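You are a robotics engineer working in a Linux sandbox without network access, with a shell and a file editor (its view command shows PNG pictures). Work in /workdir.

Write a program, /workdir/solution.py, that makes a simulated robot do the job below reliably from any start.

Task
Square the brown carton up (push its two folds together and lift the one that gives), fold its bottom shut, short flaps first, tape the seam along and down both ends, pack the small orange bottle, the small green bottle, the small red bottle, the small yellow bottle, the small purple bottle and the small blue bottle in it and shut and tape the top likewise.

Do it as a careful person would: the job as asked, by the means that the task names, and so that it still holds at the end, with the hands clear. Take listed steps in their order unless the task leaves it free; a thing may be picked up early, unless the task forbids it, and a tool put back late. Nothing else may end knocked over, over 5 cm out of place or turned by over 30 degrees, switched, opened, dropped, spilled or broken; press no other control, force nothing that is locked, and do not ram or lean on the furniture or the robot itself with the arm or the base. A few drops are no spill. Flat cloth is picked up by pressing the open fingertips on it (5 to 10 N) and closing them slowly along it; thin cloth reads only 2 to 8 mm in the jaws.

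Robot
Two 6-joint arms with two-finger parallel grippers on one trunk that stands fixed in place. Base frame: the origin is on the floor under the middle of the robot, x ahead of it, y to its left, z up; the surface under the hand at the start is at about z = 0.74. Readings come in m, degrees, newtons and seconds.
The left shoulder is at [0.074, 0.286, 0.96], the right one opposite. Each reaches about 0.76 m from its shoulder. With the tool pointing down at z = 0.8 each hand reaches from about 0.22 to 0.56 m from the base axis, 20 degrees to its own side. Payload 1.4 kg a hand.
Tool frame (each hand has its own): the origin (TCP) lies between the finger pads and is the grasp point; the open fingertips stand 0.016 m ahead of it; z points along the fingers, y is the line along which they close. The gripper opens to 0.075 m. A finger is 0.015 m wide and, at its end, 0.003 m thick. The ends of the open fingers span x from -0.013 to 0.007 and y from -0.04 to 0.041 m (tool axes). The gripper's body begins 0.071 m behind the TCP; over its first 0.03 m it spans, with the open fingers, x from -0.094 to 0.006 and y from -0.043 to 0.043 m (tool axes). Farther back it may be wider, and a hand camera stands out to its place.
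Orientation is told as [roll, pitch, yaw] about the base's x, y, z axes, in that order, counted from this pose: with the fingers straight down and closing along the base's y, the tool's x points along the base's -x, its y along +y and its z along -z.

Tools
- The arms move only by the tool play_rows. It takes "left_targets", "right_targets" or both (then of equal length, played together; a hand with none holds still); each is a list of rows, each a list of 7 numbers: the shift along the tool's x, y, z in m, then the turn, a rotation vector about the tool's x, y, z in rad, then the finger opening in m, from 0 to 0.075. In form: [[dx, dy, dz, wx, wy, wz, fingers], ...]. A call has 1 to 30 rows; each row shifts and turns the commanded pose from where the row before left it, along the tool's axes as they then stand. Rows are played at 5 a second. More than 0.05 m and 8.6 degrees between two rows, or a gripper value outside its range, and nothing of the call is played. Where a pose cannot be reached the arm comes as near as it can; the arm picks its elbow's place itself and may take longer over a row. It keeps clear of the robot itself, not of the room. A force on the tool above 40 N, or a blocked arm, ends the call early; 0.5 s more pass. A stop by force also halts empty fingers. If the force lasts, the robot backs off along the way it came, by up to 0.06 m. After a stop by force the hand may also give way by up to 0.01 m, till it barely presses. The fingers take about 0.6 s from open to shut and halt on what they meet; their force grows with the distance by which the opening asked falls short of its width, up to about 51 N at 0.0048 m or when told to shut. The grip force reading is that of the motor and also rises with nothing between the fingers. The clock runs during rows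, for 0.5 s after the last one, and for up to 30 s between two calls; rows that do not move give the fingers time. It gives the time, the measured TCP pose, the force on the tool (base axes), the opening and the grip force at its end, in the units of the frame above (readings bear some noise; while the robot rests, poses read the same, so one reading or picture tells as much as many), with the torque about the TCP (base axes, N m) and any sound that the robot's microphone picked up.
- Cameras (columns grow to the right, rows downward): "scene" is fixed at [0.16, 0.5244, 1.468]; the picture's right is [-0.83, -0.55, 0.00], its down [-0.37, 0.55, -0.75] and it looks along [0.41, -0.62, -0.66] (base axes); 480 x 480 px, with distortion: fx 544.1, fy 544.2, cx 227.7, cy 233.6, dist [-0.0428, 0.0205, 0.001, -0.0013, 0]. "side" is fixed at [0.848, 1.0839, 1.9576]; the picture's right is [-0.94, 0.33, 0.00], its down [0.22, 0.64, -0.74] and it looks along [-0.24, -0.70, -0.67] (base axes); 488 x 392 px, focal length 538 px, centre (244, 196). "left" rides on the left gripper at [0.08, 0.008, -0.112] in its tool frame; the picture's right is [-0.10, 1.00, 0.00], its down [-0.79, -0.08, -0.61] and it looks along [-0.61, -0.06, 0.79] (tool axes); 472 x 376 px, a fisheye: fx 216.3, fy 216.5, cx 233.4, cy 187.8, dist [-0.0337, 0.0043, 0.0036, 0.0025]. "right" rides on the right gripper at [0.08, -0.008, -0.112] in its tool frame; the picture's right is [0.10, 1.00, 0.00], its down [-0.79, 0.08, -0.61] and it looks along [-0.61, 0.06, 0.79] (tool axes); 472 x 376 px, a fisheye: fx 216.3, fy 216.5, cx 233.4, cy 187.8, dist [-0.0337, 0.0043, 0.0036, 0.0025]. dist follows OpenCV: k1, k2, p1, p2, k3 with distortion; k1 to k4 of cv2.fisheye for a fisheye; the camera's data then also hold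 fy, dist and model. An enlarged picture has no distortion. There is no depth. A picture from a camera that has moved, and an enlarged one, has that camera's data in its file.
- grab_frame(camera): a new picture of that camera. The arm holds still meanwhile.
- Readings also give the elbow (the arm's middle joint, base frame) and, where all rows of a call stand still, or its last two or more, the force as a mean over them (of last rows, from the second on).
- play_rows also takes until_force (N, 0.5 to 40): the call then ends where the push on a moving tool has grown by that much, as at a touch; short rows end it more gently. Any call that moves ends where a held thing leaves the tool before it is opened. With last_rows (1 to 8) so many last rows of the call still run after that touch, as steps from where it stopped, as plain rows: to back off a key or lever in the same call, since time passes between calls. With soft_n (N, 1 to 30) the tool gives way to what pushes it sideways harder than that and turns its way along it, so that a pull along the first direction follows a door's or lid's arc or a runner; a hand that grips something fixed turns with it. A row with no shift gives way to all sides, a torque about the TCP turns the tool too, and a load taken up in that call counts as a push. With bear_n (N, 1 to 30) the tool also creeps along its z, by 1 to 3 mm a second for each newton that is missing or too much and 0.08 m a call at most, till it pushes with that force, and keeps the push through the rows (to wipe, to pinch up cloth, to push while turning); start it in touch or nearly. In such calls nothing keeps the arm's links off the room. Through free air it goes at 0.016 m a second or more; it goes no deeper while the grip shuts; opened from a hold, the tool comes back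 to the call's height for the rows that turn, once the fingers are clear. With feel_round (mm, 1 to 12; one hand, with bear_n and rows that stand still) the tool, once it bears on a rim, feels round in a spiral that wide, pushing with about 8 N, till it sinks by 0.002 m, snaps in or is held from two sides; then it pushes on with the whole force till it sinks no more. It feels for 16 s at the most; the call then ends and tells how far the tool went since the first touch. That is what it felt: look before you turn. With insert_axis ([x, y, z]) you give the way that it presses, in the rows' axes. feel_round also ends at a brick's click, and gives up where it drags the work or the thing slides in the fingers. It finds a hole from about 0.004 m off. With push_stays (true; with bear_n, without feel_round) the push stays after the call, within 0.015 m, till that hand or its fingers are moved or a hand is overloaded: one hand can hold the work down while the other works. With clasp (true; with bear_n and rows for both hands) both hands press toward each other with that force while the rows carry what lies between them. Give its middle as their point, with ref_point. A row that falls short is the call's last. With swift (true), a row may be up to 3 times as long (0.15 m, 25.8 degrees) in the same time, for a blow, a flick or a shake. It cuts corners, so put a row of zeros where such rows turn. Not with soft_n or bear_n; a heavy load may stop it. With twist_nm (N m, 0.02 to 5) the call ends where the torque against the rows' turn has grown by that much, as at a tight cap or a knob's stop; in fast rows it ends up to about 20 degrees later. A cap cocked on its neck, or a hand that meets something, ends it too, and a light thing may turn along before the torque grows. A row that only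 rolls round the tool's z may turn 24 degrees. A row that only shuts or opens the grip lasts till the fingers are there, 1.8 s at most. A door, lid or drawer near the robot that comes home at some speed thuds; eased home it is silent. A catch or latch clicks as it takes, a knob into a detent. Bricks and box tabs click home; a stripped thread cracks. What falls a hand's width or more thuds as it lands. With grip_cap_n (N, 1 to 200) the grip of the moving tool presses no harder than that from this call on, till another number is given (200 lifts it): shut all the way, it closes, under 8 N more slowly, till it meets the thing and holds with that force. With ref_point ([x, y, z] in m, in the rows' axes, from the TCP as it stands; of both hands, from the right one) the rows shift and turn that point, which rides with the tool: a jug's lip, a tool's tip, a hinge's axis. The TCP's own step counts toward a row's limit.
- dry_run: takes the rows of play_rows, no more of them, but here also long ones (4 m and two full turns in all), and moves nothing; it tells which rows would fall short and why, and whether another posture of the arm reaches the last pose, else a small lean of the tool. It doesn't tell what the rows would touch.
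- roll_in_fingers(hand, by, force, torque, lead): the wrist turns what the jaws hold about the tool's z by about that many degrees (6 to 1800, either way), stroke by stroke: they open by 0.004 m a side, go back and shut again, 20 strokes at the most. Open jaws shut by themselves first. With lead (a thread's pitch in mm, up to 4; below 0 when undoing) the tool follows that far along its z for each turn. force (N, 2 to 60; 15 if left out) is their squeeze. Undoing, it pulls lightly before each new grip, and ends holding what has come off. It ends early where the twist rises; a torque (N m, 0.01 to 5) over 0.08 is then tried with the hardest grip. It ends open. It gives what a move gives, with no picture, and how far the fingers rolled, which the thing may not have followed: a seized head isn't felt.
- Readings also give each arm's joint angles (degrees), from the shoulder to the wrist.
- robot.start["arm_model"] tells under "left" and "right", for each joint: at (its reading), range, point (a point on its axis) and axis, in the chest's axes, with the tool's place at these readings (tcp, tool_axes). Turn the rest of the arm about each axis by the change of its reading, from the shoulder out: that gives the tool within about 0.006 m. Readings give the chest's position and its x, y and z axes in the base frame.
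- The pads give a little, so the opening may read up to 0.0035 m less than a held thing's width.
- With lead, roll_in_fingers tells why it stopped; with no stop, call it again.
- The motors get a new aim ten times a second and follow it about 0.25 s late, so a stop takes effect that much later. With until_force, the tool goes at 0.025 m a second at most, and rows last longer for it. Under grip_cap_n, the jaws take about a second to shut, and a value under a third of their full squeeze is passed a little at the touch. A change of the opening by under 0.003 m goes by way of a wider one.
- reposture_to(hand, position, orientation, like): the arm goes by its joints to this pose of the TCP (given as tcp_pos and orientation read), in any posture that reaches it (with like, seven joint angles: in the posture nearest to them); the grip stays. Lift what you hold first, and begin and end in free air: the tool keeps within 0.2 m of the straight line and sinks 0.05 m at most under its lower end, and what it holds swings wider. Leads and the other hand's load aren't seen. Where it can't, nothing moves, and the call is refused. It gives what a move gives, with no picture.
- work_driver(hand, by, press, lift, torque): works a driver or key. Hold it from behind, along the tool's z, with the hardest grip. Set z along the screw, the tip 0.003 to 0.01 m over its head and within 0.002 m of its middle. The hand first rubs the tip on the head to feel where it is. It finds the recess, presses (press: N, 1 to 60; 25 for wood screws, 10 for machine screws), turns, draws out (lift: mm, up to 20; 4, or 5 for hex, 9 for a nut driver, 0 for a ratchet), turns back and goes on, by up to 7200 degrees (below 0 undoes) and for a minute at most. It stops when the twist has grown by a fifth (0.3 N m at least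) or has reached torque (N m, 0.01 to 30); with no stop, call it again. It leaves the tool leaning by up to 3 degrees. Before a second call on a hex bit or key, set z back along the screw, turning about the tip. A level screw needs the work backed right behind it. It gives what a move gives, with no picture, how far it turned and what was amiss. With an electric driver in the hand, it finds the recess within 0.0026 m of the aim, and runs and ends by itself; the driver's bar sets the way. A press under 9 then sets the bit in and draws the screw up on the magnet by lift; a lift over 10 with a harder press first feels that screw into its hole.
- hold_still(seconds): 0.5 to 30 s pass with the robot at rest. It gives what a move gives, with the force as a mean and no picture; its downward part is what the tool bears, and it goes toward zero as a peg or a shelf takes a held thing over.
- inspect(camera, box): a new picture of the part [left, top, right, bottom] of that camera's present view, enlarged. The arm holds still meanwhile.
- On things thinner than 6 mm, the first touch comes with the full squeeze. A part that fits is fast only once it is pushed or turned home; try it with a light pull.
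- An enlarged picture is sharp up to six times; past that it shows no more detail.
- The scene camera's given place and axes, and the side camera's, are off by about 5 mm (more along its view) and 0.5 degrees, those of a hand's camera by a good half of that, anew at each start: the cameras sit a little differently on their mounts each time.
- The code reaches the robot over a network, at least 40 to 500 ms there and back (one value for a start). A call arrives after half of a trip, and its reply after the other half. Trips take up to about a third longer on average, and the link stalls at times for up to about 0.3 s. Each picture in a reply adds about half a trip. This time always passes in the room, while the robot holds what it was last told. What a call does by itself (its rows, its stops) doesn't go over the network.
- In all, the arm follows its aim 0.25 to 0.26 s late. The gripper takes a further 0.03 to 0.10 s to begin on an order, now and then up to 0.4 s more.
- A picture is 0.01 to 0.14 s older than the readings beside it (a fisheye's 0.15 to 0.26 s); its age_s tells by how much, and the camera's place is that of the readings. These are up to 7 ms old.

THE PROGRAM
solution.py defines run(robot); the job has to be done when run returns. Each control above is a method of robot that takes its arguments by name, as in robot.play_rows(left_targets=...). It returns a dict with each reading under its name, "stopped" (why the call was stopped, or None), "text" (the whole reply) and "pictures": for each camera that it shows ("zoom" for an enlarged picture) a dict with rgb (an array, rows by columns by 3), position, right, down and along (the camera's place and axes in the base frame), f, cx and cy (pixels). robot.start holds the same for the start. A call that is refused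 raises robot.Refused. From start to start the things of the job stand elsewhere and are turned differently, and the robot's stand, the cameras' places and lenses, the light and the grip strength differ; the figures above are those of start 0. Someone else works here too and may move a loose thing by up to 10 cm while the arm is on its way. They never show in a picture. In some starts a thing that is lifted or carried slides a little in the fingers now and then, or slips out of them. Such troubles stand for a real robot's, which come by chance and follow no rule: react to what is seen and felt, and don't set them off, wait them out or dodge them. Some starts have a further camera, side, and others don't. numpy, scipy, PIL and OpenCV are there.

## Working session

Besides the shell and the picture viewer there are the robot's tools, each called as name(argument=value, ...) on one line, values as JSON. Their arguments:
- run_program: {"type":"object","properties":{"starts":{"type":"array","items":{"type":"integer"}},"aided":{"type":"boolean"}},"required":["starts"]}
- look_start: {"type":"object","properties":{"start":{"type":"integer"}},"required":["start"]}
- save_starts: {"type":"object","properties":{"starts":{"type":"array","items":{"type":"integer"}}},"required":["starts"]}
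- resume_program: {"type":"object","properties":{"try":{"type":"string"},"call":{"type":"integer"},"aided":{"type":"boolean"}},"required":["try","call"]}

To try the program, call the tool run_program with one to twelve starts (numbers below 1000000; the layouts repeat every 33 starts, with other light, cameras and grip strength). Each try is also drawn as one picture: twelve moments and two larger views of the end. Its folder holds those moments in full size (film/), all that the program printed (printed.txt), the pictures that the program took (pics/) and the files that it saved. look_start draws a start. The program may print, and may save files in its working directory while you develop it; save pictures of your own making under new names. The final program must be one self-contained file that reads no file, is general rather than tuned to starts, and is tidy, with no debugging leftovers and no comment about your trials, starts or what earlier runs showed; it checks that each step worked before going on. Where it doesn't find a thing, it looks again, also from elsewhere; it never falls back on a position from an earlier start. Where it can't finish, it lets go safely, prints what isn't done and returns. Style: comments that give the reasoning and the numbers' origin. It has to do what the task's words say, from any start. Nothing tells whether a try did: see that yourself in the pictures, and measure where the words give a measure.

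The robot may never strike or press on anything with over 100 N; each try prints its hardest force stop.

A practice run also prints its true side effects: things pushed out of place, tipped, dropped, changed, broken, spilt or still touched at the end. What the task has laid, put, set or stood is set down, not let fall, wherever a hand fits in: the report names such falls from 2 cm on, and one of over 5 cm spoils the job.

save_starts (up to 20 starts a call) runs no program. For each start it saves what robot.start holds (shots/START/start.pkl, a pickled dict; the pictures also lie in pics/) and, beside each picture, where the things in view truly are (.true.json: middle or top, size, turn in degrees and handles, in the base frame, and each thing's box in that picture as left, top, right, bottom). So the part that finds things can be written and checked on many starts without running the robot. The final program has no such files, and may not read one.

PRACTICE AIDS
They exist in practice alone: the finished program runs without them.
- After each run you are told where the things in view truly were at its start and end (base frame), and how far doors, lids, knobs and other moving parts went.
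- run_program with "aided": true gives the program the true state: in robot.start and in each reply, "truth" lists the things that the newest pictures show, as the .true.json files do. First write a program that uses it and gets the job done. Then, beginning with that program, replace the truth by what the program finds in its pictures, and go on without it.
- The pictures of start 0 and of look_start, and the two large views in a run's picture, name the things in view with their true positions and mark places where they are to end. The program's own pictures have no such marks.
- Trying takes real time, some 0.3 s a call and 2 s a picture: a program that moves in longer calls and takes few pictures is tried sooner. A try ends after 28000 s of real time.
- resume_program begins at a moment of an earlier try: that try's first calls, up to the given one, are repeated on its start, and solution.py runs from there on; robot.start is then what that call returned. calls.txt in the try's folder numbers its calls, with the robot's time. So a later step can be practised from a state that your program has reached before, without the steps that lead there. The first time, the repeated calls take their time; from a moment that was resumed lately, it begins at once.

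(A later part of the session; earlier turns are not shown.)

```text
truly, at the start (base frame, m): brown carton middle [0.412, 0.066, 0.742], turned -88.0 degrees; small orange bottle middle [0.579, -0.192, 0.793], turned -51.0 degrees; brown carton inside top [0.355, 0.064, 0.798], turned -88.0 degrees; small green bottle middle [0.497, -0.247, 0.793], turned -20.0 degrees; small red bottle middle [0.389, -0.208, 0.793], turned -51.0 degrees; small yellow bottle middle [0.411, -0.328, 0.793], turned 84.0 degrees; small purple bottle middle [0.468, -0.171, 0.793], turned -22.0 degrees; small blue bottle middle [0.293, -0.358, 0.793], turned -86.0 degrees; brown carton back bottom flap middle [0.324, -0.047, 0.749], turned to 0.0 degrees (shut 90.0, open 0.0); brown carton front bottom flap middle [0.321, 0.063, 0.742], turned to 0.0 degrees (shut 90.0, open 0.0); brown carton left bottom flap middle [0.324, 0.088, 0.748], turned to 0.0 degrees (shut 90.0, open 0.0); brown carton back wall middle [0.415, -0.044, 0.749], turned to 178.0 degrees (shut 90.0, open 0.0); brown carton right wall middle [0.415, -0.07, 0.744], turned to 2.0 degrees (shut 90.0, open 0.0); brown carton left wall middle [0.411, 0.091, 0.748], turned to 2.0 degrees (shut 90.0, open 0.0); brown carton back top flap middle [0.506, -0.042, 0.749], turned to 0.0 degrees (shut 90.0, open 0.0); brown carton left top flap middle [0.498, 0.093, 0.748], turned to 0.0 degrees (shut 90.0, open 0.0)
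truly, at the end (base frame, m): brown carton middle [0.387, 0.073, 0.804], turned 26.0 degrees; small orange bottle middle [0.446, 0.067, 0.801], turned 47.0 degrees; brown carton inside top [0.413, 0.022, 0.748], turned 26.0 degrees; small green bottle middle [0.472, 0.026, 0.801], turned 45.0 degrees; small red bottle middle [0.351, 0.022, 0.801], turned 60.0 degrees; small yellow bottle middle [0.381, -0.027, 0.801], turned 118.0 degrees; small purple bottle middle [0.394, 0.047, 0.797], turned 58.0 degrees; small blue bottle middle [0.421, -0.001, 0.797], turned 43.0 degrees; folded blue t-shirt middle [0.345, 0.565, 0.771], turned -179.0 degrees; folded white t-shirt middle [0.351, 0.56, 0.75], turned 179.0 degrees; brown carton left top flap middle [0.364, -0.002, 0.863], turned to 89.9 degrees (shut 90.0, open 0.0); brown carton left wall middle [0.339, -0.015, 0.804], turned to 90.2 degrees (shut 90.0, open 0.0); brown carton back top flap middle [0.425, -0.004, 0.867], turned to 90.3 degrees (shut 90.0, open 0.0); brown carton back wall middle [0.437, -0.03, 0.804], turned to 89.8 degrees (shut 90.0, open 0.0)
truly, parts that move: brown carton back bottom flap turns from 90 (shut) to 0 (open) degrees: 0 at the start, -117.9 to 90.4 on the way, 90 at the end; brown carton front bottom flap turns from 90 (shut) to 0 (open) degrees: 0 at the start, -2.3 to 90.4 on the way, 90 at the end; brown carton left bottom flap turns from 90 (shut) to 0 (open) degrees: 0 at the start, -1.2 to 98.6 on the way, 89.6 at the end; brown carton back wall turns from 90 (shut) to 0 (open) degrees: 178 at the start, 45 to 178 on the way, 89.8 at the end; brown carton right wall turns from 90 (shut) to 0 (open) degrees: 2 at the start, 2 to 135 on the way, 90.2 at the end; brown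 carton left wall turns from 90 (shut) to 0 (open) degrees: 2 at the start, 2 to 135 on the way, 90.2 at the end; brown carton back top flap turns from 90 (shut) to 0 (open) degrees: 0 at the start, -1.5 to 90.4 on the way, 90.3 at the end; brown carton left top flap turns from 90 (shut) to 0 (open) degrees: 0 at the start, 0 to 98.5 on the way, 89.9 at the end

start 2060: the program ran to its end; ended at 1728 s after 928 calls; force stops 0; side effects: none; picture: runs/065_start2060/film.png
truly, at the start (base frame, m): brown carton middle [0.396, -0.028, 0.742], turned -2.0 degrees; small orange bottle middle [0.636, -0.356, 0.793], turned -66.0 degrees; brown carton inside top [0.394, -0.085, 0.798], turned -2.0 degrees; small green bottle middle [0.354, -0.329, 0.793], turned 156.0 degrees; small red bottle middle [0.519, -0.384, 0.793], turned -69.0 degrees; small yellow bottle middle [0.445, -0.221, 0.793], turned -47.0 degrees; small purple bottle middle [0.358, -0.455, 0.793], turned 166.0 degrees; small blue bottle middle [0.532, -0.292, 0.793], turned 179.0 degrees; brown carton left wall middle [0.371, -0.027, 0.748], turned to 2.0 degrees (shut 90.0, open 0.0); brown carton left top flap middle [0.374, 0.06, 0.748], turned to 0.0 degrees (shut 90.0, open 0.0); brown carton left bottom flap middle [0.368, -0.114, 0.748], turned to 0.0 degrees (shut 90.0, open 0.0); brown carton front top flap middle [0.399, 0.063, 0.742], turned to 0.0 degrees (shut 90.0, open 0.0); brown carton front bottom flap middle [0.393, -0.119, 0.742], turned to 0.0 degrees (shut 90.0, open 0.0); brown carton back wall middle [0.506, -0.032, 0.749], turned to 178.0 degrees (shut 90.0, open 0.0); brown carton back top flap middle [0.509, 0.059, 0.749], turned to 0.0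 degrees (shut 90.0, open 0.0); brown carton back bottom flap middle [0.503, -0.123, 0.749], turned to 0.0 degrees (shut 90.0, open 0.0)
truly, at the end (base frame, m): brown carton middle [0.395, 0.073, 0.804], turned 23.0 degrees; small orange bottle middle [0.458, 0.073, 0.801], turned 26.0 degrees; brown carton inside top [0.417, 0.021, 0.748], turned 23.0 degrees; small green bottle middle [0.477, 0.032, 0.801], turned -85.0 degrees; small red bottle middle [0.363, 0.023, 0.801], turned 73.0 degrees; small yellow bottle middle [0.385, -0.028, 0.801], turned 59.0 degrees; small purple bottle middle [0.403, 0.051, 0.797], turned -16.0 degrees; small blue bottle middle [0.426, 0.013, 0.797], turned -68.0 degrees; folded blue t-shirt middle [0.395, 0.515, 0.771], turned -179.0 degrees; folded white t-shirt middle [0.401, 0.51, 0.75], turned 179.0 degrees; brown carton left top flap middle [0.37, 0.003, 0.863], turned to 89.9 degrees (shut 90.0, open 0.0); brown carton left wall middle [0.345, -0.009, 0.804], turned to 86.5 degrees (shut 90.0, open 0.0); brown carton back top flap middle [0.434, -0.003, 0.867], turned to 90.3 degrees (shut 90.0, open 0.0); brown carton back wall middle [0.445, -0.029, 0.804], turned to 93.5 degrees (shut 90.0, open 0.0)
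truly, parts that move: brown carton left wall turns from 90 (shut) to 0 (open) degrees: 2 at the start, 2 to 135 on the way, 86.5 at the end; brown carton left top flap turns from 90 (shut) to 0 (open) degrees: 0 at the start, -3.5 to 98.9 on the way, 89.9 at the end; brown carton left bottom flap turns from 90 (shut) to 0 (open) degrees: 0 at the start, -0.6 to 99.6 on the way, 89.6 at the end; brown carton front top flap turns from 90 (shut) to 0 (open) degrees: 0 at the start, -5.9 to 90.4 on the way, 90.3 at the end; brown carton front bottom flap turns from 90 (shut) to 0 (open) degrees: 0 at the start, -1.4 to 90.4 on the way, 90 at the end; brown carton back wall turns from 90 (shut) to 0 (open) degrees: 178 at the start, 45 to 178 on the way, 93.5 at the end; brown carton back top flap turns from 90 (shut) to 0 (open) degrees: 0 at the start, -1.4 to 90.4 on the way, 90.3 at the end; brown carton back bottom flap turns from 90 (shut) to 0 (open) degrees: 0 at the start, -113.2 to 90.4 on the way, 90 at the end

start 2061: the program ran to its end; ended at 1773 s after 889 calls; force stops 0; side effects: none; picture: runs/065_start2061/film.png
truly, at the start (base frame, m): brown carton middle [0.398, 0.033, 0.742], turned -108.0 degrees; small orange bottle middle [0.585, -0.178, 0.793], turned -168.0 degrees; brown carton inside top [0.344, 0.051, 0.798], turned -108.0 degrees; small green bottle middle [0.323, -0.258, 0.793], turned 176.0 degrees; small red bottle middle [0.502, -0.167, 0.793], turned -89.0 degrees; small yellow bottle middle [0.452, -0.247, 0.793], turned -144.0 degrees; small purple bottle middle [0.519, -0.357, 0.793], turned -19.0 degrees; small blue bottle middle [0.422, -0.33, 0.793], turned -62.0 degrees; brown carton back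 bottom flap middle [0.278, -0.043, 0.749], turned to 0.0 degrees (shut 90.0, open 0.0); brown carton right bottom flap middle [0.274, -0.068, 0.744], turned to -0.0 degrees (shut 90.0, open 0.0); brown carton front bottom flap middle [0.312, 0.061, 0.742], turned to 0.0 degrees (shut 90.0, open 0.0); brown carton left bottom flap middle [0.323, 0.084, 0.748], turned to 0.0 degrees (shut 90.0, open 0.0); brown carton back wall middle [0.364, -0.071, 0.749], turned to 178.0 degrees (shut 90.0, open 0.0); brown carton right wall middle [0.356, -0.095, 0.744], turned to 2.0 degrees (shut 90.0, open 0.0); brown carton left wall middle [0.406, 0.057, 0.748], turned to 2.0 degrees (shut 90.0, open 0.0); brown carton back top flap middle [0.45, -0.099, 0.749], turned to 0.0 degrees (shut 90.0, open 0.0)
truly, at the end (base frame, m): brown carton middle [0.398, 0.078, 0.804], turned 23.0 degrees; small orange bottle middle [0.456, 0.077, 0.801], turned -77.0 degrees; brown carton inside top [0.42, 0.026, 0.748], turned 23.0 degrees; small red bottle middle [0.359, 0.03, 0.801], turned 13.0 degrees; small yellow bottle middle [0.387, -0.019, 0.801], turned -129.0 degrees; small purple bottle middle [0.405, 0.054, 0.797], turned 102.0 degrees; folded blue t-shirt middle [0.395, 0.565, 0.771], turned -179.0 degrees; folded white t-shirt middle [0.401, 0.56, 0.75], turned 179.0 degrees; brown carton left top flap middle [0.372, 0.006, 0.863], turned to 89.9 degrees (shut 90.0, open 0.0); brown carton left wall middle [0.346, -0.006, 0.804], turned to 88.9 degrees (shut 90.0, open 0.0); brown carton back top flap middle [0.433, 0.001, 0.867], turned to 90.3 degrees (shut 90.0, open 0.0); brown carton back wall middle [0.445, -0.025, 0.804], turned to 91.1 degrees (shut 90.0, open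 0.0)
truly, parts that move: brown carton back bottom flap turns from 90 (shut) to 0 (open) degrees: 0 at the start, -120 to 90.4 on the way, 90 at the end; brown carton right bottom flap turns from 90 (shut) to 0 (open) degrees: -0 at the start, -0 to 101.6 on the way, 89.6 at the end; brown carton front bottom flap turns from 90 (shut) to 0 (open) degrees: 0 at the start, -3.1 to 90.4 on the way, 90 at the end; brown carton left bottom flap turns from 90 (shut) to 0 (open) degrees: 0 at the start, -0.5 to 95 on the way, 89.6 at the end; brown carton back wall turns from 90 (shut) to 0 (open) degrees: 178 at the start, 45 to 178 on the way, 91.1 at the end; brown carton right wall turns from 90 (shut) to 0 (open) degrees: 2 at the start, 2 to 135 on the way, 88.9 at the end; brown carton left wall turns from 90 (shut) to 0 (open) degrees: 2 at the start, 2 to 135 on the way, 88.9 at the end; brown carton back top flap turns from 90 (shut) to 0 (open) degrees: 0 at the start, -1.2 to 90.4 on the way, 90.3 at the end

start 2064: the program ran to its end; ended at 1487 s after 832 calls; force stops 0; side effects: none; picture: runs/065_start2064/film.png
truly, at the start (base frame, m): brown carton middle [0.435, 0.188, 0.742], turned -104.0 degrees; small orange bottle middle [0.619, 0.069, 0.793], turned 28.0 degrees; brown carton inside top [0.381, 0.202, 0.798], turned -104.0 degrees; small green bottle middle [0.523, -0.257, 0.793], turned -21.0 degrees; small red bottle middle [0.575, -0.15, 0.793], turned -141.0 degrees; small yellow bottle middle [0.592, -0.058, 0.793], turned 36.0 degrees; small purple bottle middle [0.477, -0.098, 0.793], turned 112.0 degrees; small blue bottle middle [0.363, -0.123, 0.793], turned -175.0 degrees; brown carton back bottom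 flap middle [0.32, 0.104, 0.749], turned to 0.0 degrees (shut 90.0, open 0.0); brown carton right bottom flap middle [0.318, 0.079, 0.744], turned to -0.0 degrees (shut 90.0, open 0.0); brown carton front bottom flap middle [0.347, 0.21, 0.742], turned to 0.0 degrees (shut 90.0, open 0.0); brown carton back wall middle [0.408, 0.081, 0.749], turned to 178.0 degrees (shut 90.0, open 0.0); brown carton left bottom flap middle [0.357, 0.234, 0.748], turned to 0.0 degrees (shut 90.0, open 0.0); brown carton right wall middle [0.402, 0.057, 0.744], turned to 2.0 degrees (shut 90.0, open 0.0); brown carton left wall middle [0.442, 0.212, 0.748], turned to 2.0 degrees (shut 90.0, open 0.0); brown carton back top flap middle [0.496, 0.059, 0.749], turned to 0.0 degrees (shut 90.0, open 0.0)
truly, at the end (base frame, m): brown carton middle [0.381, 0.071, 0.804], turned 20.0 degrees; small orange bottle middle [0.441, 0.069, 0.801], turned 55.0 degrees; brown carton inside top [0.401, 0.018, 0.748], turned 20.0 degrees; small green bottle middle [0.453, 0.028, 0.801], turned 41.0 degrees; small red bottle middle [0.34, 0.029, 0.801], turned -44.0 degrees; small yellow bottle middle [0.366, -0.029, 0.801], turned 34.0 degrees; small purple bottle middle [0.388, 0.045, 0.797], turned -167.0 degrees; small blue bottle middle [0.411, -0.006, 0.797], turned -92.0 degrees; folded blue t-shirt middle [0.445, 0.665, 0.771], turned -179.0 degrees; folded white t-shirt middle [0.451, 0.66, 0.75], turned 179.0 degrees; brown carton left top flap middle [0.352, 0.001, 0.863], turned to 89.8 degrees (shut 90.0, open 0.0); brown carton left wall middle [0.326, -0.01, 0.804], turned to 88.1 degrees (shut 90.0, open 0.0); blue tape gun middle [0.489, 0.395, 0.769], turned 7.0 degrees; brown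 carton back top flap middle [0.414, -0.008, 0.867], turned to 90.2 degrees (shut 90.0, open 0.0); brown carton back wall middle [0.424, -0.034, 0.804], turned to 91.9 degrees (shut 90.0, open 0.0)
truly, parts that move: brown carton back bottom flap turns from 90 (shut) to 0 (open) degrees: 0 at the start, -119.8 to 90.4 on the way, 90 at the end; brown carton right bottom flap turns from 90 (shut) to 0 (open) degrees: -0 at the start, -0 to 102 on the way, 89.6 at the end; brown carton front bottom flap turns from 90 (shut) to 0 (open) degrees: 0 at the start, -2.4 to 90.4 on the way, 90 at the end; brown carton back wall turns from 90 (shut) to 0 (open) degrees: 178 at the start, 45 to 178 on the way, 91.9 at the end; brown carton left bottom flap turns from 90 (shut) to 0 (open) degrees: 0 at the start, 0 to 97.2 on the way, 89.6 at the end; brown carton right wall turns from 90 (shut) to 0 (open) degrees: 2 at the start, 2 to 135 on the way, 88.1 at the end; brown carton left wall turns from 90 (shut) to 0 (open) degrees: 2 at the start, 2 to 135 on the way, 88.1 at the end; brown carton back top flap turns from 90 (shut) to 0 (open) degrees: 0 at the start, -1.6 to 90.4 on the way, 90.2 at the end

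start 2067: the program ran to its end; ended at 1659 s after 1081 calls; force stops 0; side effects: none; picture: runs/065_start2067/film.png
truly, at the start (base frame, m): brown carton middle [0.488, 0.151, 0.742], turned -53.0 degrees; small orange bottle middle [0.653, -0.285, 0.793], turned -25.0 degrees; brown carton inside top [0.443, 0.117, 0.798], turned -53.0 degrees; small green bottle middle [0.452, -0.165, 0.793], turned 65.0 degrees; small red bottle middle [0.479, -0.082, 0.793], turned -73.0 degrees; small yellow bottle middle [0.616, -0.207, 0.793], turned -141.0 degrees; small purple bottle middle [0.426, -0.284, 0.793], turned -119.0 degrees; small blue bottle middle [0.542, -0.178, 0.793], turned 133.0 degrees; brown carton left bottom flap middle [0.403, 0.119, 0.748], turned to 0.0 degrees (shut 90.0, open 0.0); brown carton front bottom flap middle [0.415, 0.097, 0.742], turned to 0.0 degrees (shut 90.0, open 0.0); brown carton back bottom flap middle [0.481, 0.009, 0.749], turned to 0.0 degrees (shut 90.0, open 0.0); brown carton left wall middle [0.473, 0.171, 0.748], turned to 2.0 degrees (shut 90.0, open 0.0); brown carton back wall middle [0.554, 0.063, 0.749], turned to 178.0 degrees (shut 90.0, open 0.0); brown carton left top flap middle [0.543, 0.223, 0.748], turned to 0.0 degrees (shut 90.0, open 0.0); brown carton front top flap middle [0.561, 0.205, 0.742], turned to 0.0 degrees (shut 90.0, open 0.0)
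truly, at the end (base frame, m): brown carton middle [0.421, 0.071, 0.804], turned 26.0 degrees; small orange bottle middle [0.482, 0.07, 0.801], turned 61.0 degrees; brown carton inside top [0.445, 0.02, 0.748], turned 26.0 degrees; small green bottle middle [0.508, 0.018, 0.801], turned 169.0 degrees; small red bottle middle [0.391, 0.023, 0.801], turned -57.0 degrees; small yellow bottle middle [0.413, -0.031, 0.801], turned -129.0 degrees; small purple bottle middle [0.43, 0.044, 0.797], turned -9.0 degrees; small blue bottle middle [0.454, 0.0, 0.797], turned -94.0 degrees; brown carton left top flap middle [0.398, -0.002, 0.863], turned to 89.8 degrees (shut 90.0, open 0.0); brown carton left wall middle [0.373, -0.015, 0.804], turned to 88.2 degrees (shut 90.0, open 0.0); brown carton back top flap middle [0.461, -0.005, 0.867], turned to 90.3 degrees (shut 90.0, open 0.0); brown carton back wall middle [0.473, -0.03, 0.804], turned to 91.8 degrees (shut 90.0, open 0.0); folded blue t-shirt middle [0.495, 0.665, 0.771], turned -179.0 degrees; folded white t-shirt middle [0.501, 0.66, 0.75], turned 179.0 degrees; brown carton left bottom flap middle [0.398, -0.002, 0.745], turned to 89.6 degrees (shut 90.0, open 0.0); brown carton front top flap middle [0.433, 0.045, 0.867], turned to 90.2 degrees (shut 90.0, open 0.0)
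truly, parts that move: brown carton left bottom flap turns from 90 (shut) to 0 (open) degrees: 0 at the start, -0.8 to 103.1 on the way, 89.6 at the end; brown carton front bottom flap turns from 90 (shut) to 0 (open) degrees: 0 at the start, -3 to 90.4 on the way, 90 at the end; brown carton back bottom flap turns from 90 (shut) to 0 (open) degrees: 0 at the start, -117 to 90.4 on the way, 90 at the end; brown carton left wall turns from 90 (shut) to 0 (open) degrees: 2 at the start, 2 to 135 on the way, 88.2 at the end; brown carton back wall turns from 90 (shut) to 0 (open) degrees: 178 at the start, 45 to 178 on the way, 91.8 at the end; brown carton left top flap turns from 90 (shut) to 0 (open) degrees: 0 at the start, -0.4 to 98.4 on the way, 89.8 at the end; brown carton front top flap turns from 90 (shut) to 0 (open) degrees: 0 at the start, -1.7 to 90.4 on the way, 90.2 at the end; brown carton back top flap turns from 90 (shut) to 0 (open) degrees: 0 at the start, -1.1 to 90.4 on the way, 90.3 at the end

start 2070: the program ran to its end; ended at 1414 s after 883 calls; force stops 0; side effects: none; picture: runs/065_start2070/film.png
truly, at the start (base frame, m): brown carton middle [0.372, 0.133, 0.742], turned -76.0 degrees; small orange bottle middle [0.397, -0.342, 0.793], turned 125.0 degrees; brown carton inside top [0.317, 0.12, 0.798], turned -76.0 degrees; small green bottle middle [0.342, -0.231, 0.793], turned -8.0 degrees; small red bottle middle [0.579, -0.115, 0.793], turned -15.0 degrees; small yellow bottle middle [0.574, -0.226, 0.793], turned -88.0 degrees; small purple bottle middle [0.305, -0.138, 0.793], turned 142.0 degrees; small blue bottle middle [0.447, -0.175, 0.793], turned 157.0 degrees; brown carton left bottom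 flap middle [0.282, 0.137, 0.748], turned to 0.0 degrees (shut 90.0, open 0.0); brown carton front bottom flap middle [0.284, 0.112, 0.742], turned to 0.0 degrees (shut 90.0, open 0.0); brown carton back bottom flap middle [0.309, 0.005, 0.749], turned to 0.0 degrees (shut 90.0, open 0.0); brown carton left wall middle [0.366, 0.158, 0.748], turned to 2.0 degrees (shut 90.0, open 0.0); brown carton back wall middle [0.398, 0.026, 0.749], turned to 178.0 degrees (shut 90.0, open 0.0); brown carton left top flap middle [0.451, 0.178, 0.748], turned to 0.0 degrees (shut 90.0, open 0.0); brown carton front top flap middle [0.46, 0.155, 0.742], turned to 0.0 degrees (shut 90.0, open 0.0); brown carton back top flap middle [0.486, 0.048, 0.749], turned to 0.0 degrees (shut 90.0, open 0.0)
truly, at the end (base frame, m): brown carton middle [0.39, 0.078, 0.804], turned 20.0 degrees; small orange bottle middle [0.449, 0.076, 0.801], turned -117.0 degrees; brown carton inside top [0.41, 0.025, 0.748], turned 20.0 degrees; small green bottle middle [0.466, 0.037, 0.801], turned 91.0 degrees; small red bottle middle [0.349, 0.029, 0.801], turned 81.0 degrees; small yellow bottle middle [0.376, -0.017, 0.801], turned -74.0 degrees; small purple bottle middle [0.4, 0.048, 0.798], turned -163.0 degrees; small blue bottle middle [0.426, 0.0, 0.797], turned -109.0 degrees; folded blue t-shirt middle [0.395, 0.615, 0.771], turned -179.0 degrees; folded white t-shirt middle [0.401, 0.61, 0.75], turned 179.0 degrees; brown carton left top flap middle [0.362, 0.009, 0.863], turned to 89.9 degrees (shut 90.0, open 0.0); brown carton left wall middle [0.336, -0.003, 0.804], turned to 86.5 degrees (shut 90.0, open 0.0); brown carton back top flap middle [0.426, 0.001, 0.867], turned to 90.4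 degrees (shut 90.0, open 0.0); brown carton back wall middle [0.436, -0.026, 0.804], turned to 93.5 degrees (shut 90.0, open 0.0); blue tape gun middle [0.454, 0.323, 0.769], turned 1.0 degrees
truly, parts that move: brown carton left bottom flap turns from 90 (shut) to 0 (open) degrees: 0 at the start, 0 to 97 on the way, 89.6 at the end; brown carton front bottom flap turns from 90 (shut) to 0 (open) degrees: 0 at the start, -4.3 to 90.4 on the way, 90 at the end; brown carton back bottom flap turns from 90 (shut) to 0 (open) degrees: 0 at the start, -119.3 to 90.4 on the way, 90 at the end; brown carton left wall turns from 90 (shut) to 0 (open) degrees: 2 at the start, 2 to 135 on the way, 86.5 at the end; brown carton back wall turns from 90 (shut) to 0 (open) degrees: 178 at the start, 45 to 178 on the way, 93.5 at the end; brown carton left top flap turns from 90 (shut) to 0 (open) degrees: 0 at the start, -0.5 to 98.9 on the way, 89.9 at the end; brown carton front top flap turns from 90 (shut) to 0 (open) degrees: 0 at the start, -1.8 to 90.4 on the way, 90.2 at the end; brown carton back top flap turns from 90 (shut) to 0 (open) degrees: 0 at the start, -2 to 90.4 on the way, 90.4 at the end

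start 2073: the program ran to its end; ended at 1466 s after 865 calls; force stops 0; side effects: none; picture: runs/065_start2073/film.png
truly, at the start (base frame, m): brown carton middle [0.424, 0.072, 0.742], turned -60.0 degrees; small orange bottle middle [0.311, -0.305, 0.793], turned -48.0 degrees; brown carton inside top [0.375, 0.044, 0.798], turned -60.0 degrees; small green bottle middle [0.476, -0.148, 0.793], turned -81.0 degrees; small red bottle middle [0.432, -0.244, 0.793], turned 23.0 degrees; small yellow bottle middle [0.342, -0.138, 0.793], turned -94.0 degrees; small purple bottle middle [0.547, -0.125, 0.793], turned -35.0 degrees; small blue bottle middle [0.254, -0.173, 0.793], turned -20.0 degrees; brown carton left bottom flap middle [0.336, 0.051, 0.748], turned to 0.0 degrees (shut 90.0, open 0.0); brown carton front bottom flap middle [0.345, 0.027, 0.742], turned to 0.0 degrees (shut 90.0, open 0.0); brown carton left wall middle [0.412, 0.094, 0.748], turned to 2.0 degrees (shut 90.0, open 0.0); brown carton back bottom flap middle [0.4, -0.068, 0.749], turned to 0.0 degrees (shut 90.0, open 0.0); brown carton back wall middle [0.479, -0.023, 0.749], turned to 178.0 degrees (shut 90.0, open 0.0); brown carton left top flap middle [0.488, 0.137, 0.748], turned to 0.0 degrees (shut 90.0, open 0.0); brown carton front top flap middle [0.503, 0.117, 0.742], turned to 0.0 degrees (shut 90.0, open 0.0); brown carton back top flap middle [0.558, 0.021, 0.749], turned to 0.0 degrees (shut 90.0, open 0.0)
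truly, at the end (base frame, m): brown carton middle [0.393, 0.072, 0.804], turned 22.0 degrees; small orange bottle middle [0.453, 0.066, 0.801], turned 14.0 degrees; brown carton inside top [0.415, 0.02, 0.748], turned 22.0 degrees; small green bottle middle [0.476, 0.023, 0.801], turned 25.0 degrees; small red bottle middle [0.354, 0.029, 0.801], turned 109.0 degrees; small yellow bottle middle [0.38, -0.025, 0.801], turned -100.0 degrees; small purple bottle middle [0.4, 0.046, 0.797], turned 58.0 degrees; small blue bottle middle [0.426, -0.006, 0.797], turned 14.0 degrees; folded blue t-shirt middle [0.395, 0.665, 0.771], turned -179.0 degrees; folded white t-shirt middle [0.401, 0.66, 0.75], turned 179.0 degrees; brown carton left top flap middle [0.367, 0.001, 0.863], turned to 89.9 degrees (shut 90.0, open 0.0); brown carton left wall middle [0.342, -0.011, 0.804], turned to 87.2 degrees (shut 90.0, open 0.0); brown carton back top flap middle [0.431, -0.005, 0.867], turned to 90.3 degrees (shut 90.0, open 0.0); brown carton back wall middle [0.441, -0.031, 0.804], turned to 92.8 degrees (shut 90.0, open 0.0); blue tape gun middle [0.487, 0.383, 0.769], turned 3.0 degrees
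truly, parts that move: brown carton left bottom flap turns from 90 (shut) to 0 (open) degrees: 0 at the start, 0 to 97.2 on the way, 89.6 at the end; brown carton front bottom flap turns from 90 (shut) to 0 (open) degrees: 0 at the start, -3.8 to 90.4 on the way, 90 at the end; brown carton left wall turns from 90 (shut) to 0 (open) degrees: 2 at the start, 2 to 135 on the way, 87.2 at the end; brown carton back bottom flap turns from 90 (shut) to 0 (open) degrees: 0 at the start, -119.7 to 90.4 on the way, 90 at the end; brown carton back wall turns from 90 (shut) to 0 (open) degrees: 178 at the start, 45 to 178 on the way, 92.8 at the end; brown carton left top flap turns from 90 (shut) to 0 (open) degrees: 0 at the start, -0.7 to 99.3 on the way, 89.9 at the end; brown carton front top flap turns from 90 (shut) to 0 (open) degrees: 0 at the start, -1.4 to 90.4 on the way, 90.3 at the end; brown carton back top flap turns from 90 (shut) to 0 (open) degrees: 0 at the start, -1 to 90.4 on the way, 90.3 at the end

start 2076: the program ran to its end; ended at 1546 s after 979 calls; force stops 1, the hardest at 40 N; side effects: none; picture: runs/065_start2076/film.png
truly, at the start (base frame, m): small orange bottle middle [0.475, -0.085, 0.793], turned 43.0 degrees; brown carton inside top [0.57, 0.13, 0.798], turned 89.0 degrees; small green bottle middle [0.44, -0.193, 0.793], turned 82.0 degrees; small red bottle middle [0.6, -0.124, 0.793], turned -90.0 degrees; small yellow bottle middle [0.591, -0.062, 0.793], turned -99.0 degrees; small purple bottle middle [0.688, -0.195, 0.793], turned 95.0 degrees; small blue bottle middle [0.585, -0.254, 0.793], turned 97.0 degrees; brown carton left top flap middle [0.426, 0.108, 0.748], turned to 0.0 degrees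 (shut 90.0, open 0.0); brown carton front top flap middle [0.423, 0.133, 0.742], turned to 0.0 degrees (shut 90.0, open 0.0); brown carton back top flap middle [0.425, 0.243, 0.749], turned to 0.0 degrees (shut 90.0, open 0.0); brown carton left wall middle [0.513, 0.106, 0.748], turned to 2.0 degrees (shut 90.0, open 0.0); brown carton right top flap middle [0.429, 0.268, 0.744], turned to -0.0 degrees (shut 90.0, open 0.0); brown carton back wall middle [0.516, 0.241, 0.749], turned to 178.0 degrees (shut 90.0, open 0.0); brown carton right wall middle [0.516, 0.267, 0.744], turned to 2.0 degrees (shut 90.0, open 0.0); brown carton left bottom flap middle [0.6, 0.105, 0.748], turned to 0.0 degrees (shut 90.0, open 0.0); brown carton front bottom flap middle [0.604, 0.13, 0.742], turned to 0.0 degrees (shut 90.0, open 0.0)
truly, at the end (base frame, m): brown carton middle [0.402, 0.062, 0.804], turned 20.0 degrees; small orange bottle middle [0.459, 0.057, 0.801], turned 121.0 degrees; brown carton inside top [0.421, 0.009, 0.748], turned 20.0 degrees; small red bottle middle [0.362, 0.016, 0.801], turned -36.0 degrees; small yellow bottle middle [0.384, -0.035, 0.801], turned -107.0 degrees; small purple bottle middle [0.408, 0.032, 0.797], turned 168.0 degrees; small blue bottle middle [0.432, -0.015, 0.797], turned -158.0 degrees; brown carton left top flap middle [0.373, -0.007, 0.863], turned to 89.9 degrees (shut 90.0, open 0.0); brown carton left wall middle [0.347, -0.018, 0.804], turned to 86.8 degrees (shut 90.0, open 0.0); brown carton back top flap middle [0.436, -0.016, 0.867], turned to 90.3 degrees (shut 90.0, open 0.0); brown carton back wall middle [0.446, -0.043, 0.804], turned to 93.2 degrees (shut 90.0, open 0.0)
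truly, parts that move: brown carton left top flap turns from 90 (shut) to 0 (open) degrees: 0 at the start, 0 to 99.4 on the way, 89.9 at the end; brown carton front top flap turns from 90 (shut) to 0 (open) degrees: 0 at the start, -3.3 to 90.5 on the way, 90.2 at the end; brown carton back top flap turns from 90 (shut) to 0 (open) degrees: 0 at the start, -2.2 to 90.4 on the way, 90.3 at the end; brown carton left wall turns from 90 (shut) to 0 (open) degrees: 2 at the start, 2 to 135 on the way, 86.8 at the end; brown carton right top flap turns from 90 (shut) to 0 (open) degrees: -0 at the start, -0.2 to 97.3 on the way, 89.9 at the end; brown carton back wall turns from 90 (shut) to 0 (open) degrees: 178 at the start, 45 to 178 on the way, 93.2 at the end; brown carton right wall turns from 90 (shut) to 0 (open) degrees: 2 at the start, 2 to 135 on the way, 86.8 at the end; brown carton left bottom flap turns from 90 (shut) to 0 (open) degrees: 0 at the start, -0.7 to 99.8 on the way, 89.6 at the end

start 2077: the program ran to its end; ended at 1464 s after 915 calls; force stops 0; side effects: none; picture: runs/065_start2077/film.png
truly, at the start (base frame, m): brown carton middle [0.469, 0.137, 0.742], turned -175.0 degrees; small orange bottle middle [0.513, -0.129, 0.793], turned 109.0 degrees; brown carton inside top [0.464, 0.193, 0.798], turned -175.0 degrees; small green bottle middle [0.517, -0.228, 0.793], turned 103.0 degrees; small red bottle middle [0.418, -0.207, 0.793], turned 66.0 degrees; small yellow bottle middle [0.653, -0.195, 0.793], turned -7.0 degrees; small purple bottle middle [0.562, -0.03, 0.793], turned -148.0 degrees; small blue bottle middle [0.682, -0.12, 0.793], turned 142.0 degrees; brown carton back wall middle [0.36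, 0.127, 0.749], turned to 178.0 degrees (shut 90.0, open 0.0); brown carton back top flap middle [0.368, 0.036, 0.749], turned to 0.0 degrees (shut 90.0, open 0.0); brown carton back bottom flap middle [0.351, 0.217, 0.749], turned to 0.0 degrees (shut 90.0, open 0.0); brown carton right bottom flap middle [0.327, 0.211, 0.744], turned to -0.0 degrees (shut 90.0, open 0.0); brown carton left wall middle [0.494, 0.139, 0.748], turned to 2.0 degrees (shut 90.0, open 0.0); brown carton front top flap middle [0.477, 0.046, 0.742], turned to 0.0 degrees (shut 90.0, open 0.0); brown carton front bottom flap middle [0.461, 0.227, 0.742], turned to 0.0 degrees (shut 90.0, open 0.0); brown carton left top flap middle [0.502, 0.052, 0.748], turned to 0.0 degrees (shut 90.0, open 0.0)
truly, at the end (base frame, m): brown carton middle [0.419, 0.058, 0.804], turned 23.0 degrees; small orange bottle middle [0.478, 0.058, 0.801], turned -168.0 degrees; brown carton inside top [0.441, 0.006, 0.748], turned 23.0 degrees; small green bottle middle [0.496, 0.02, 0.801], turned -154.0 degrees; small red bottle middle [0.381, 0.01, 0.801], turned 82.0 degrees; small yellow bottle middle [0.404, -0.039, 0.801], turned 37.0 degrees; small purple bottle middle [0.424, 0.031, 0.797], turned -63.0 degrees; small blue bottle middle [0.453, -0.013, 0.797], turned -122.0 degrees; brown carton left top flap middle [0.392, -0.015, 0.863], turned to 89.9 degrees (shut 90.0, open 0.0); brown carton left wall middle [0.366, -0.026, 0.804], turned to 89.0 degrees (shut 90.0, open 0.0); brown carton back top flap middle [0.454, -0.02, 0.867], turned to 90.3 degrees (shut 90.0, open 0.0); brown carton back wall middle [0.465, -0.046, 0.804], turned to 91.0 degrees (shut 90.0, open 0.0); folded blue t-shirt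 middle [0.495, 0.715, 0.771], turned -179.0 degrees; folded white t-shirt middle [0.501, 0.71, 0.75], turned 179.0 degrees; brown carton left bottom flap middle [0.392, -0.015, 0.745], turned to 89.6 degrees (shut 90.0, open 0.0); brown carton front top flap middle [0.43, 0.032, 0.867], turned to 90.3 degrees (shut 90.0, open 0.0)
truly, parts that move: brown carton back wall turns from 90 (shut) to 0 (open) degrees: 178 at the start, 45 to 178 on the way, 91 at the end; brown carton back top flap turns from 90 (shut) to 0 (open) degrees: 0 at the start, -0.9 to 90.4 on the way, 90.3 at the end; brown carton back bottom flap turns from 90 (shut) to 0 (open) degrees: 0 at the start, -112.8 to 90.4 on the way, 90 at the end; brown carton right bottom flap turns from 90 (shut) to 0 (open) degrees: -0 at the start, -0 to 104.7 on the way, 89.6 at the end; brown carton left wall turns from 90 (shut) to 0 (open) degrees: 2 at the start, 2 to 135 on the way, 89 at the end; brown carton front top flap turns from 90 (shut) to 0 (open) degrees: 0 at the start, -3.4 to 90.4 on the way, 90.3 at the end; brown carton front bottom flap turns from 90 (shut) to 0 (open) degrees: 0 at the start, -3.2 to 90.4 on the way, 90 at the end; brown carton left top flap turns from 90 (shut) to 0 (open) degrees: 0 at the start, -0.3 to 99.1 on the way, 89.9 at the end
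```

```bash
cd /workdir; for d in runs/065_*; do echo "$d: $(grep -h '^==\|Trouble\|GAVE\|CRASH\|spread' $d/out.txt | cut -c1-110 | tr '\n' ' ' | sed 's/== //g')"; done; cd tools; ./lat '065_*' | tail -30
```

```text
runs/065_start2023: 0survey @1 t=1 1square_up @26 t=46 1raised @106 t=183 Trouble: the carton is not to be seen as it should be. Trouble: a pose was out of reach. Trouble: a pose was out of reach. Trouble: a pose was out of reach. Trouble: a pose was out of reach. Trouble: a pose was out of reach. Trouble: a pose was out of reach. Trouble: a pose was out of reach. GAVE UP 
runs/065_start2025: 0survey @1 t=1 1square_up @26 t=38 1raised @111 t=190 2shut @154 t=299 3turn_over @361 t=618 4pack @411 t=698 Trouble: the held thing left the tool. 5shut @625 t=1042 6return_gun @831 t=1338 7next @854 t=1383 
runs/065_start2035: 0survey @1 t=1 1square_up @27 t=43 1raised @129 t=216 2shut @173 t=318 3turn_over @412 t=674 4pack @461 t=754 5shut @640 t=1048 6return_gun @857 t=1349 7next @876 t=1390 
runs/065_start2054: 0survey @1 t=1 1square_up @29 t=58 1raised @108 t=210 2shut @150 t=328 3turn_over @360 t=718 4pack @408 t=811 5shut @572 t=1147 6return_gun @784 t=1513 7next @808 t=1568 
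runs/065_start2060: 0survey @1 t=1 1square_up @28 t=55 1raised @151 t=256 2shut @189 t=370 3turn_over @399 t=754 4pack @453 t=851 Trouble: the orange bottle could not be gripped. 5shut @687 t=1296 6return_gun @910 t=1682 7next @928 t=1728 
runs/065_start2061: 0survey @1 t=1 1square_up @25 t=52 1raised @134 t=257 2shut @170 t=371 3turn_over @431 t=875 4pack @479 t=970 5shut @643 t=1320 6return_gun @869 t=1723 7next @889 t=1773 
runs/065_start2064: 0survey @1 t=1 1square_up @25 t=40 1raised @146 t=260 2shut @185 t=368 3turn_over @404 t=738 4pack @454 t=823 5shut @615 t=1122 6return_gun @814 t=1444 7next @832 t=1487 
runs/065_start2067: 0survey @1 t=1 1square_up @26 t=40 1raised @177 t=259 2shut @221 t=360 3turn_over @457 t=690 4pack @499 t=768 Trouble: the held thing left the tool. Trouble: the held thing left the tool. Trouble: the held thing left the tool. Trouble: the held thing left the tool. 5shut @840 t=1329 6return_gun @1063 t=1619 7next @1081 t=1659 
runs/065_start2070: 0survey @1 t=1 1square_up @25 t=39 1raised @124 t=200 2shut @162 t=301 3turn_over @370 t=621 4pack @419 t=698 5shut @601 t=992 6return_gun @826 t=1305 Trouble: the tape gun is not back in its place. 7next @883 t=1414 
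runs/065_start2073: 0survey @1 t=1 1square_up @26 t=42 1raised @133 t=253 2shut @173 t=360 3turn_over @397 t=715 4pack @450 t=799 5shut @629 t=1104 6return_gun @849 t=1424 7next @865 t=1466 
runs/065_start2076: 0survey @1 t=1 1square_up @26 t=42 Trouble: the force on the tool passed its limit at 40 N (the readings are from after the stop). 1raised @275 t=407 2shut @312 t=507 3turn_over @528 t=842 4pack @578 t=920 5shut @742 t=1198 6return_gun @962 t=1508 7next @979 t=1546 
runs/065_start2077: 0survey @1 t=1 1square_up @25 t=39 1raised @194 t=300 2shut @234 t=401 3turn_over @466 t=751 4pack @506 t=829 5shut @673 t=1113 6return_gun @898 t=1426 7next @915 t=1464 
065/2025 T3 bot seat  1.5 slid -2.5 K  1 |   2(-1)   2(-0)   1(-0)   3(-1)   2( 2) rrrrrrrrrrrrrrrrS
065/2025 T0 top seat  1.5 slid -1.0 K  6 |   4(-2)  -0( 0)  -1(-0)  -2( 1)  -2( 1) SrrrrrrrrrrrrrrrrSrS
065/2035 T8 bot seat -1.0 slid -1.5 K  4 |   8(-0)   2(-2)   3(-4)   5(-3)   6( 0) rrrrrrrrrrrrrrrrS
065/2035 T2 top seat  0.5 slid -4.0 K  1 |   1(-5)   2( 2)  -3(-3)   1(-1)   7( 4) SrrrrrrrrrrrrrrrSrS
065/2054 T6 bot seat -3.5 slid  0.0 K -8 |   6(-4)  10( 3)   4(-2)   4(-3)   6( 0) rrrrrrrrrrrrrrrS
065/2054 T0 top seat -4.0 slid -0.5 K -3 |   3(-6)  10( 4)   3(-1)   4(-2)   7( 3) rrrrrrrrrrrrrrrSrS
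065/2060 T5 bot seat  0.0 slid -1.0 K -0 |   4(-0)  -2(-1)   1(-1)  -1(-0)   2( 2) rrrrrrrrrrrrrrrS
065/2060 T0 top seat  0.5 slid -1.5 K  3 |  -2(-10)   6( 5)  -2(-1)  -3(-2)  -0( 1) SrrrrrrrrrrrrrrSrS
065/2061 T8 bot seat -1.0 slid -2.5 K -3 |  -0( 0)   1( 0)   2(-2)   5(-2)  -4(-1) rrrrrrrrrrrrrrrS
065/2061 T0 top seat -1.0 slid -1.0 K -3 |   3(-2)   2(-0)  -1(-2)   3(-0)   5( 0) SrrrrrrrrrrrrrrrrSrS
065/2064 T6 bot seat -2.5 slid -3.5 K -0 |   8(-1)   5( 1)   1(-3)   1(-3)   4( 1) rrrrrrrrrrrrrrrrS
065/2064 T0 top seat  1.0 slid  0.5 K  7 |  19( 5)   1(-6)  11( 4)  14( 9)  14(10) SrrrrrrrrrrrrrSrrrrSrS
065/2067 T8 bot seat -2.0 slid -3.0 K -4 |   2(-2)   1(-1)   4(-1)   6(-2)  13( 2) rrrrrrrrrrrrrrrrS
065/2067 T0 top seat  0.5 slid -8.0 K -5 |   0(-5)   5( 5)   1( 1)  -2(-5)  11(-3) SrrrrrrrrrrrrrrSrS
065/2070 T6 bot seat -1.0 slid -1.0 K  2 |   8( 1)   2(-2)   5(-0)   5(-2)   6( 1) rrrrrrrrrrrrrrrrS
065/2070 T0 top seat  1.0 slid -0.5 K  4 |   6(-0)   4( 2)   2( 0)  -3(-3)   3( 1) SrrrrrrrrrrrrrrrrrSrS
065/2073 T3 bot seat  0.0 slid -1.5 K  3 |   5(-3)   8( 5)   3(-1)  -4(-6)   3(-1) rrrrrrrrrrrrrrrrrS
065/2073 T0 top seat  2.5 slid -7.5 K  5 |   4(-4)   5( 3)   3(-1)  -1(-2)   4( 2) SrrrrrrrrrrrrrrrrSrS
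065/2076 T7 bot seat -2.5 slid -1.5 K  0 |   4(-3)   6( 4)  -1(-3)  -4(-5)  -3(-2) rrrrrrrrrrrrrrrS
065/2076 T0 top seat  0.0 slid  0.0 K  7 |   7(-3)   6( 2)  -3(-2)  -9(-4)  -2( 1) SrrrrrrrrrrrrrrrrSrS
065/2077 T5 bot seat -0.5 slid -0.5 K  1 |   4(-2)   3( 1)   5(-0)   6(-2)  11( 1) rrrrrrrrrrrrrrrrrS
065/2077 T0 top seat  0.5 slid -1.0 K  4 |   3(-4)   5( 1)   4( 1)   3(-2)   9( 3) SrrrrrrrrrrrrrrSrS
[4.4 3.9 1.9 1.4 4.6] [4.1 3.  3.1 4.7 5. ]
```

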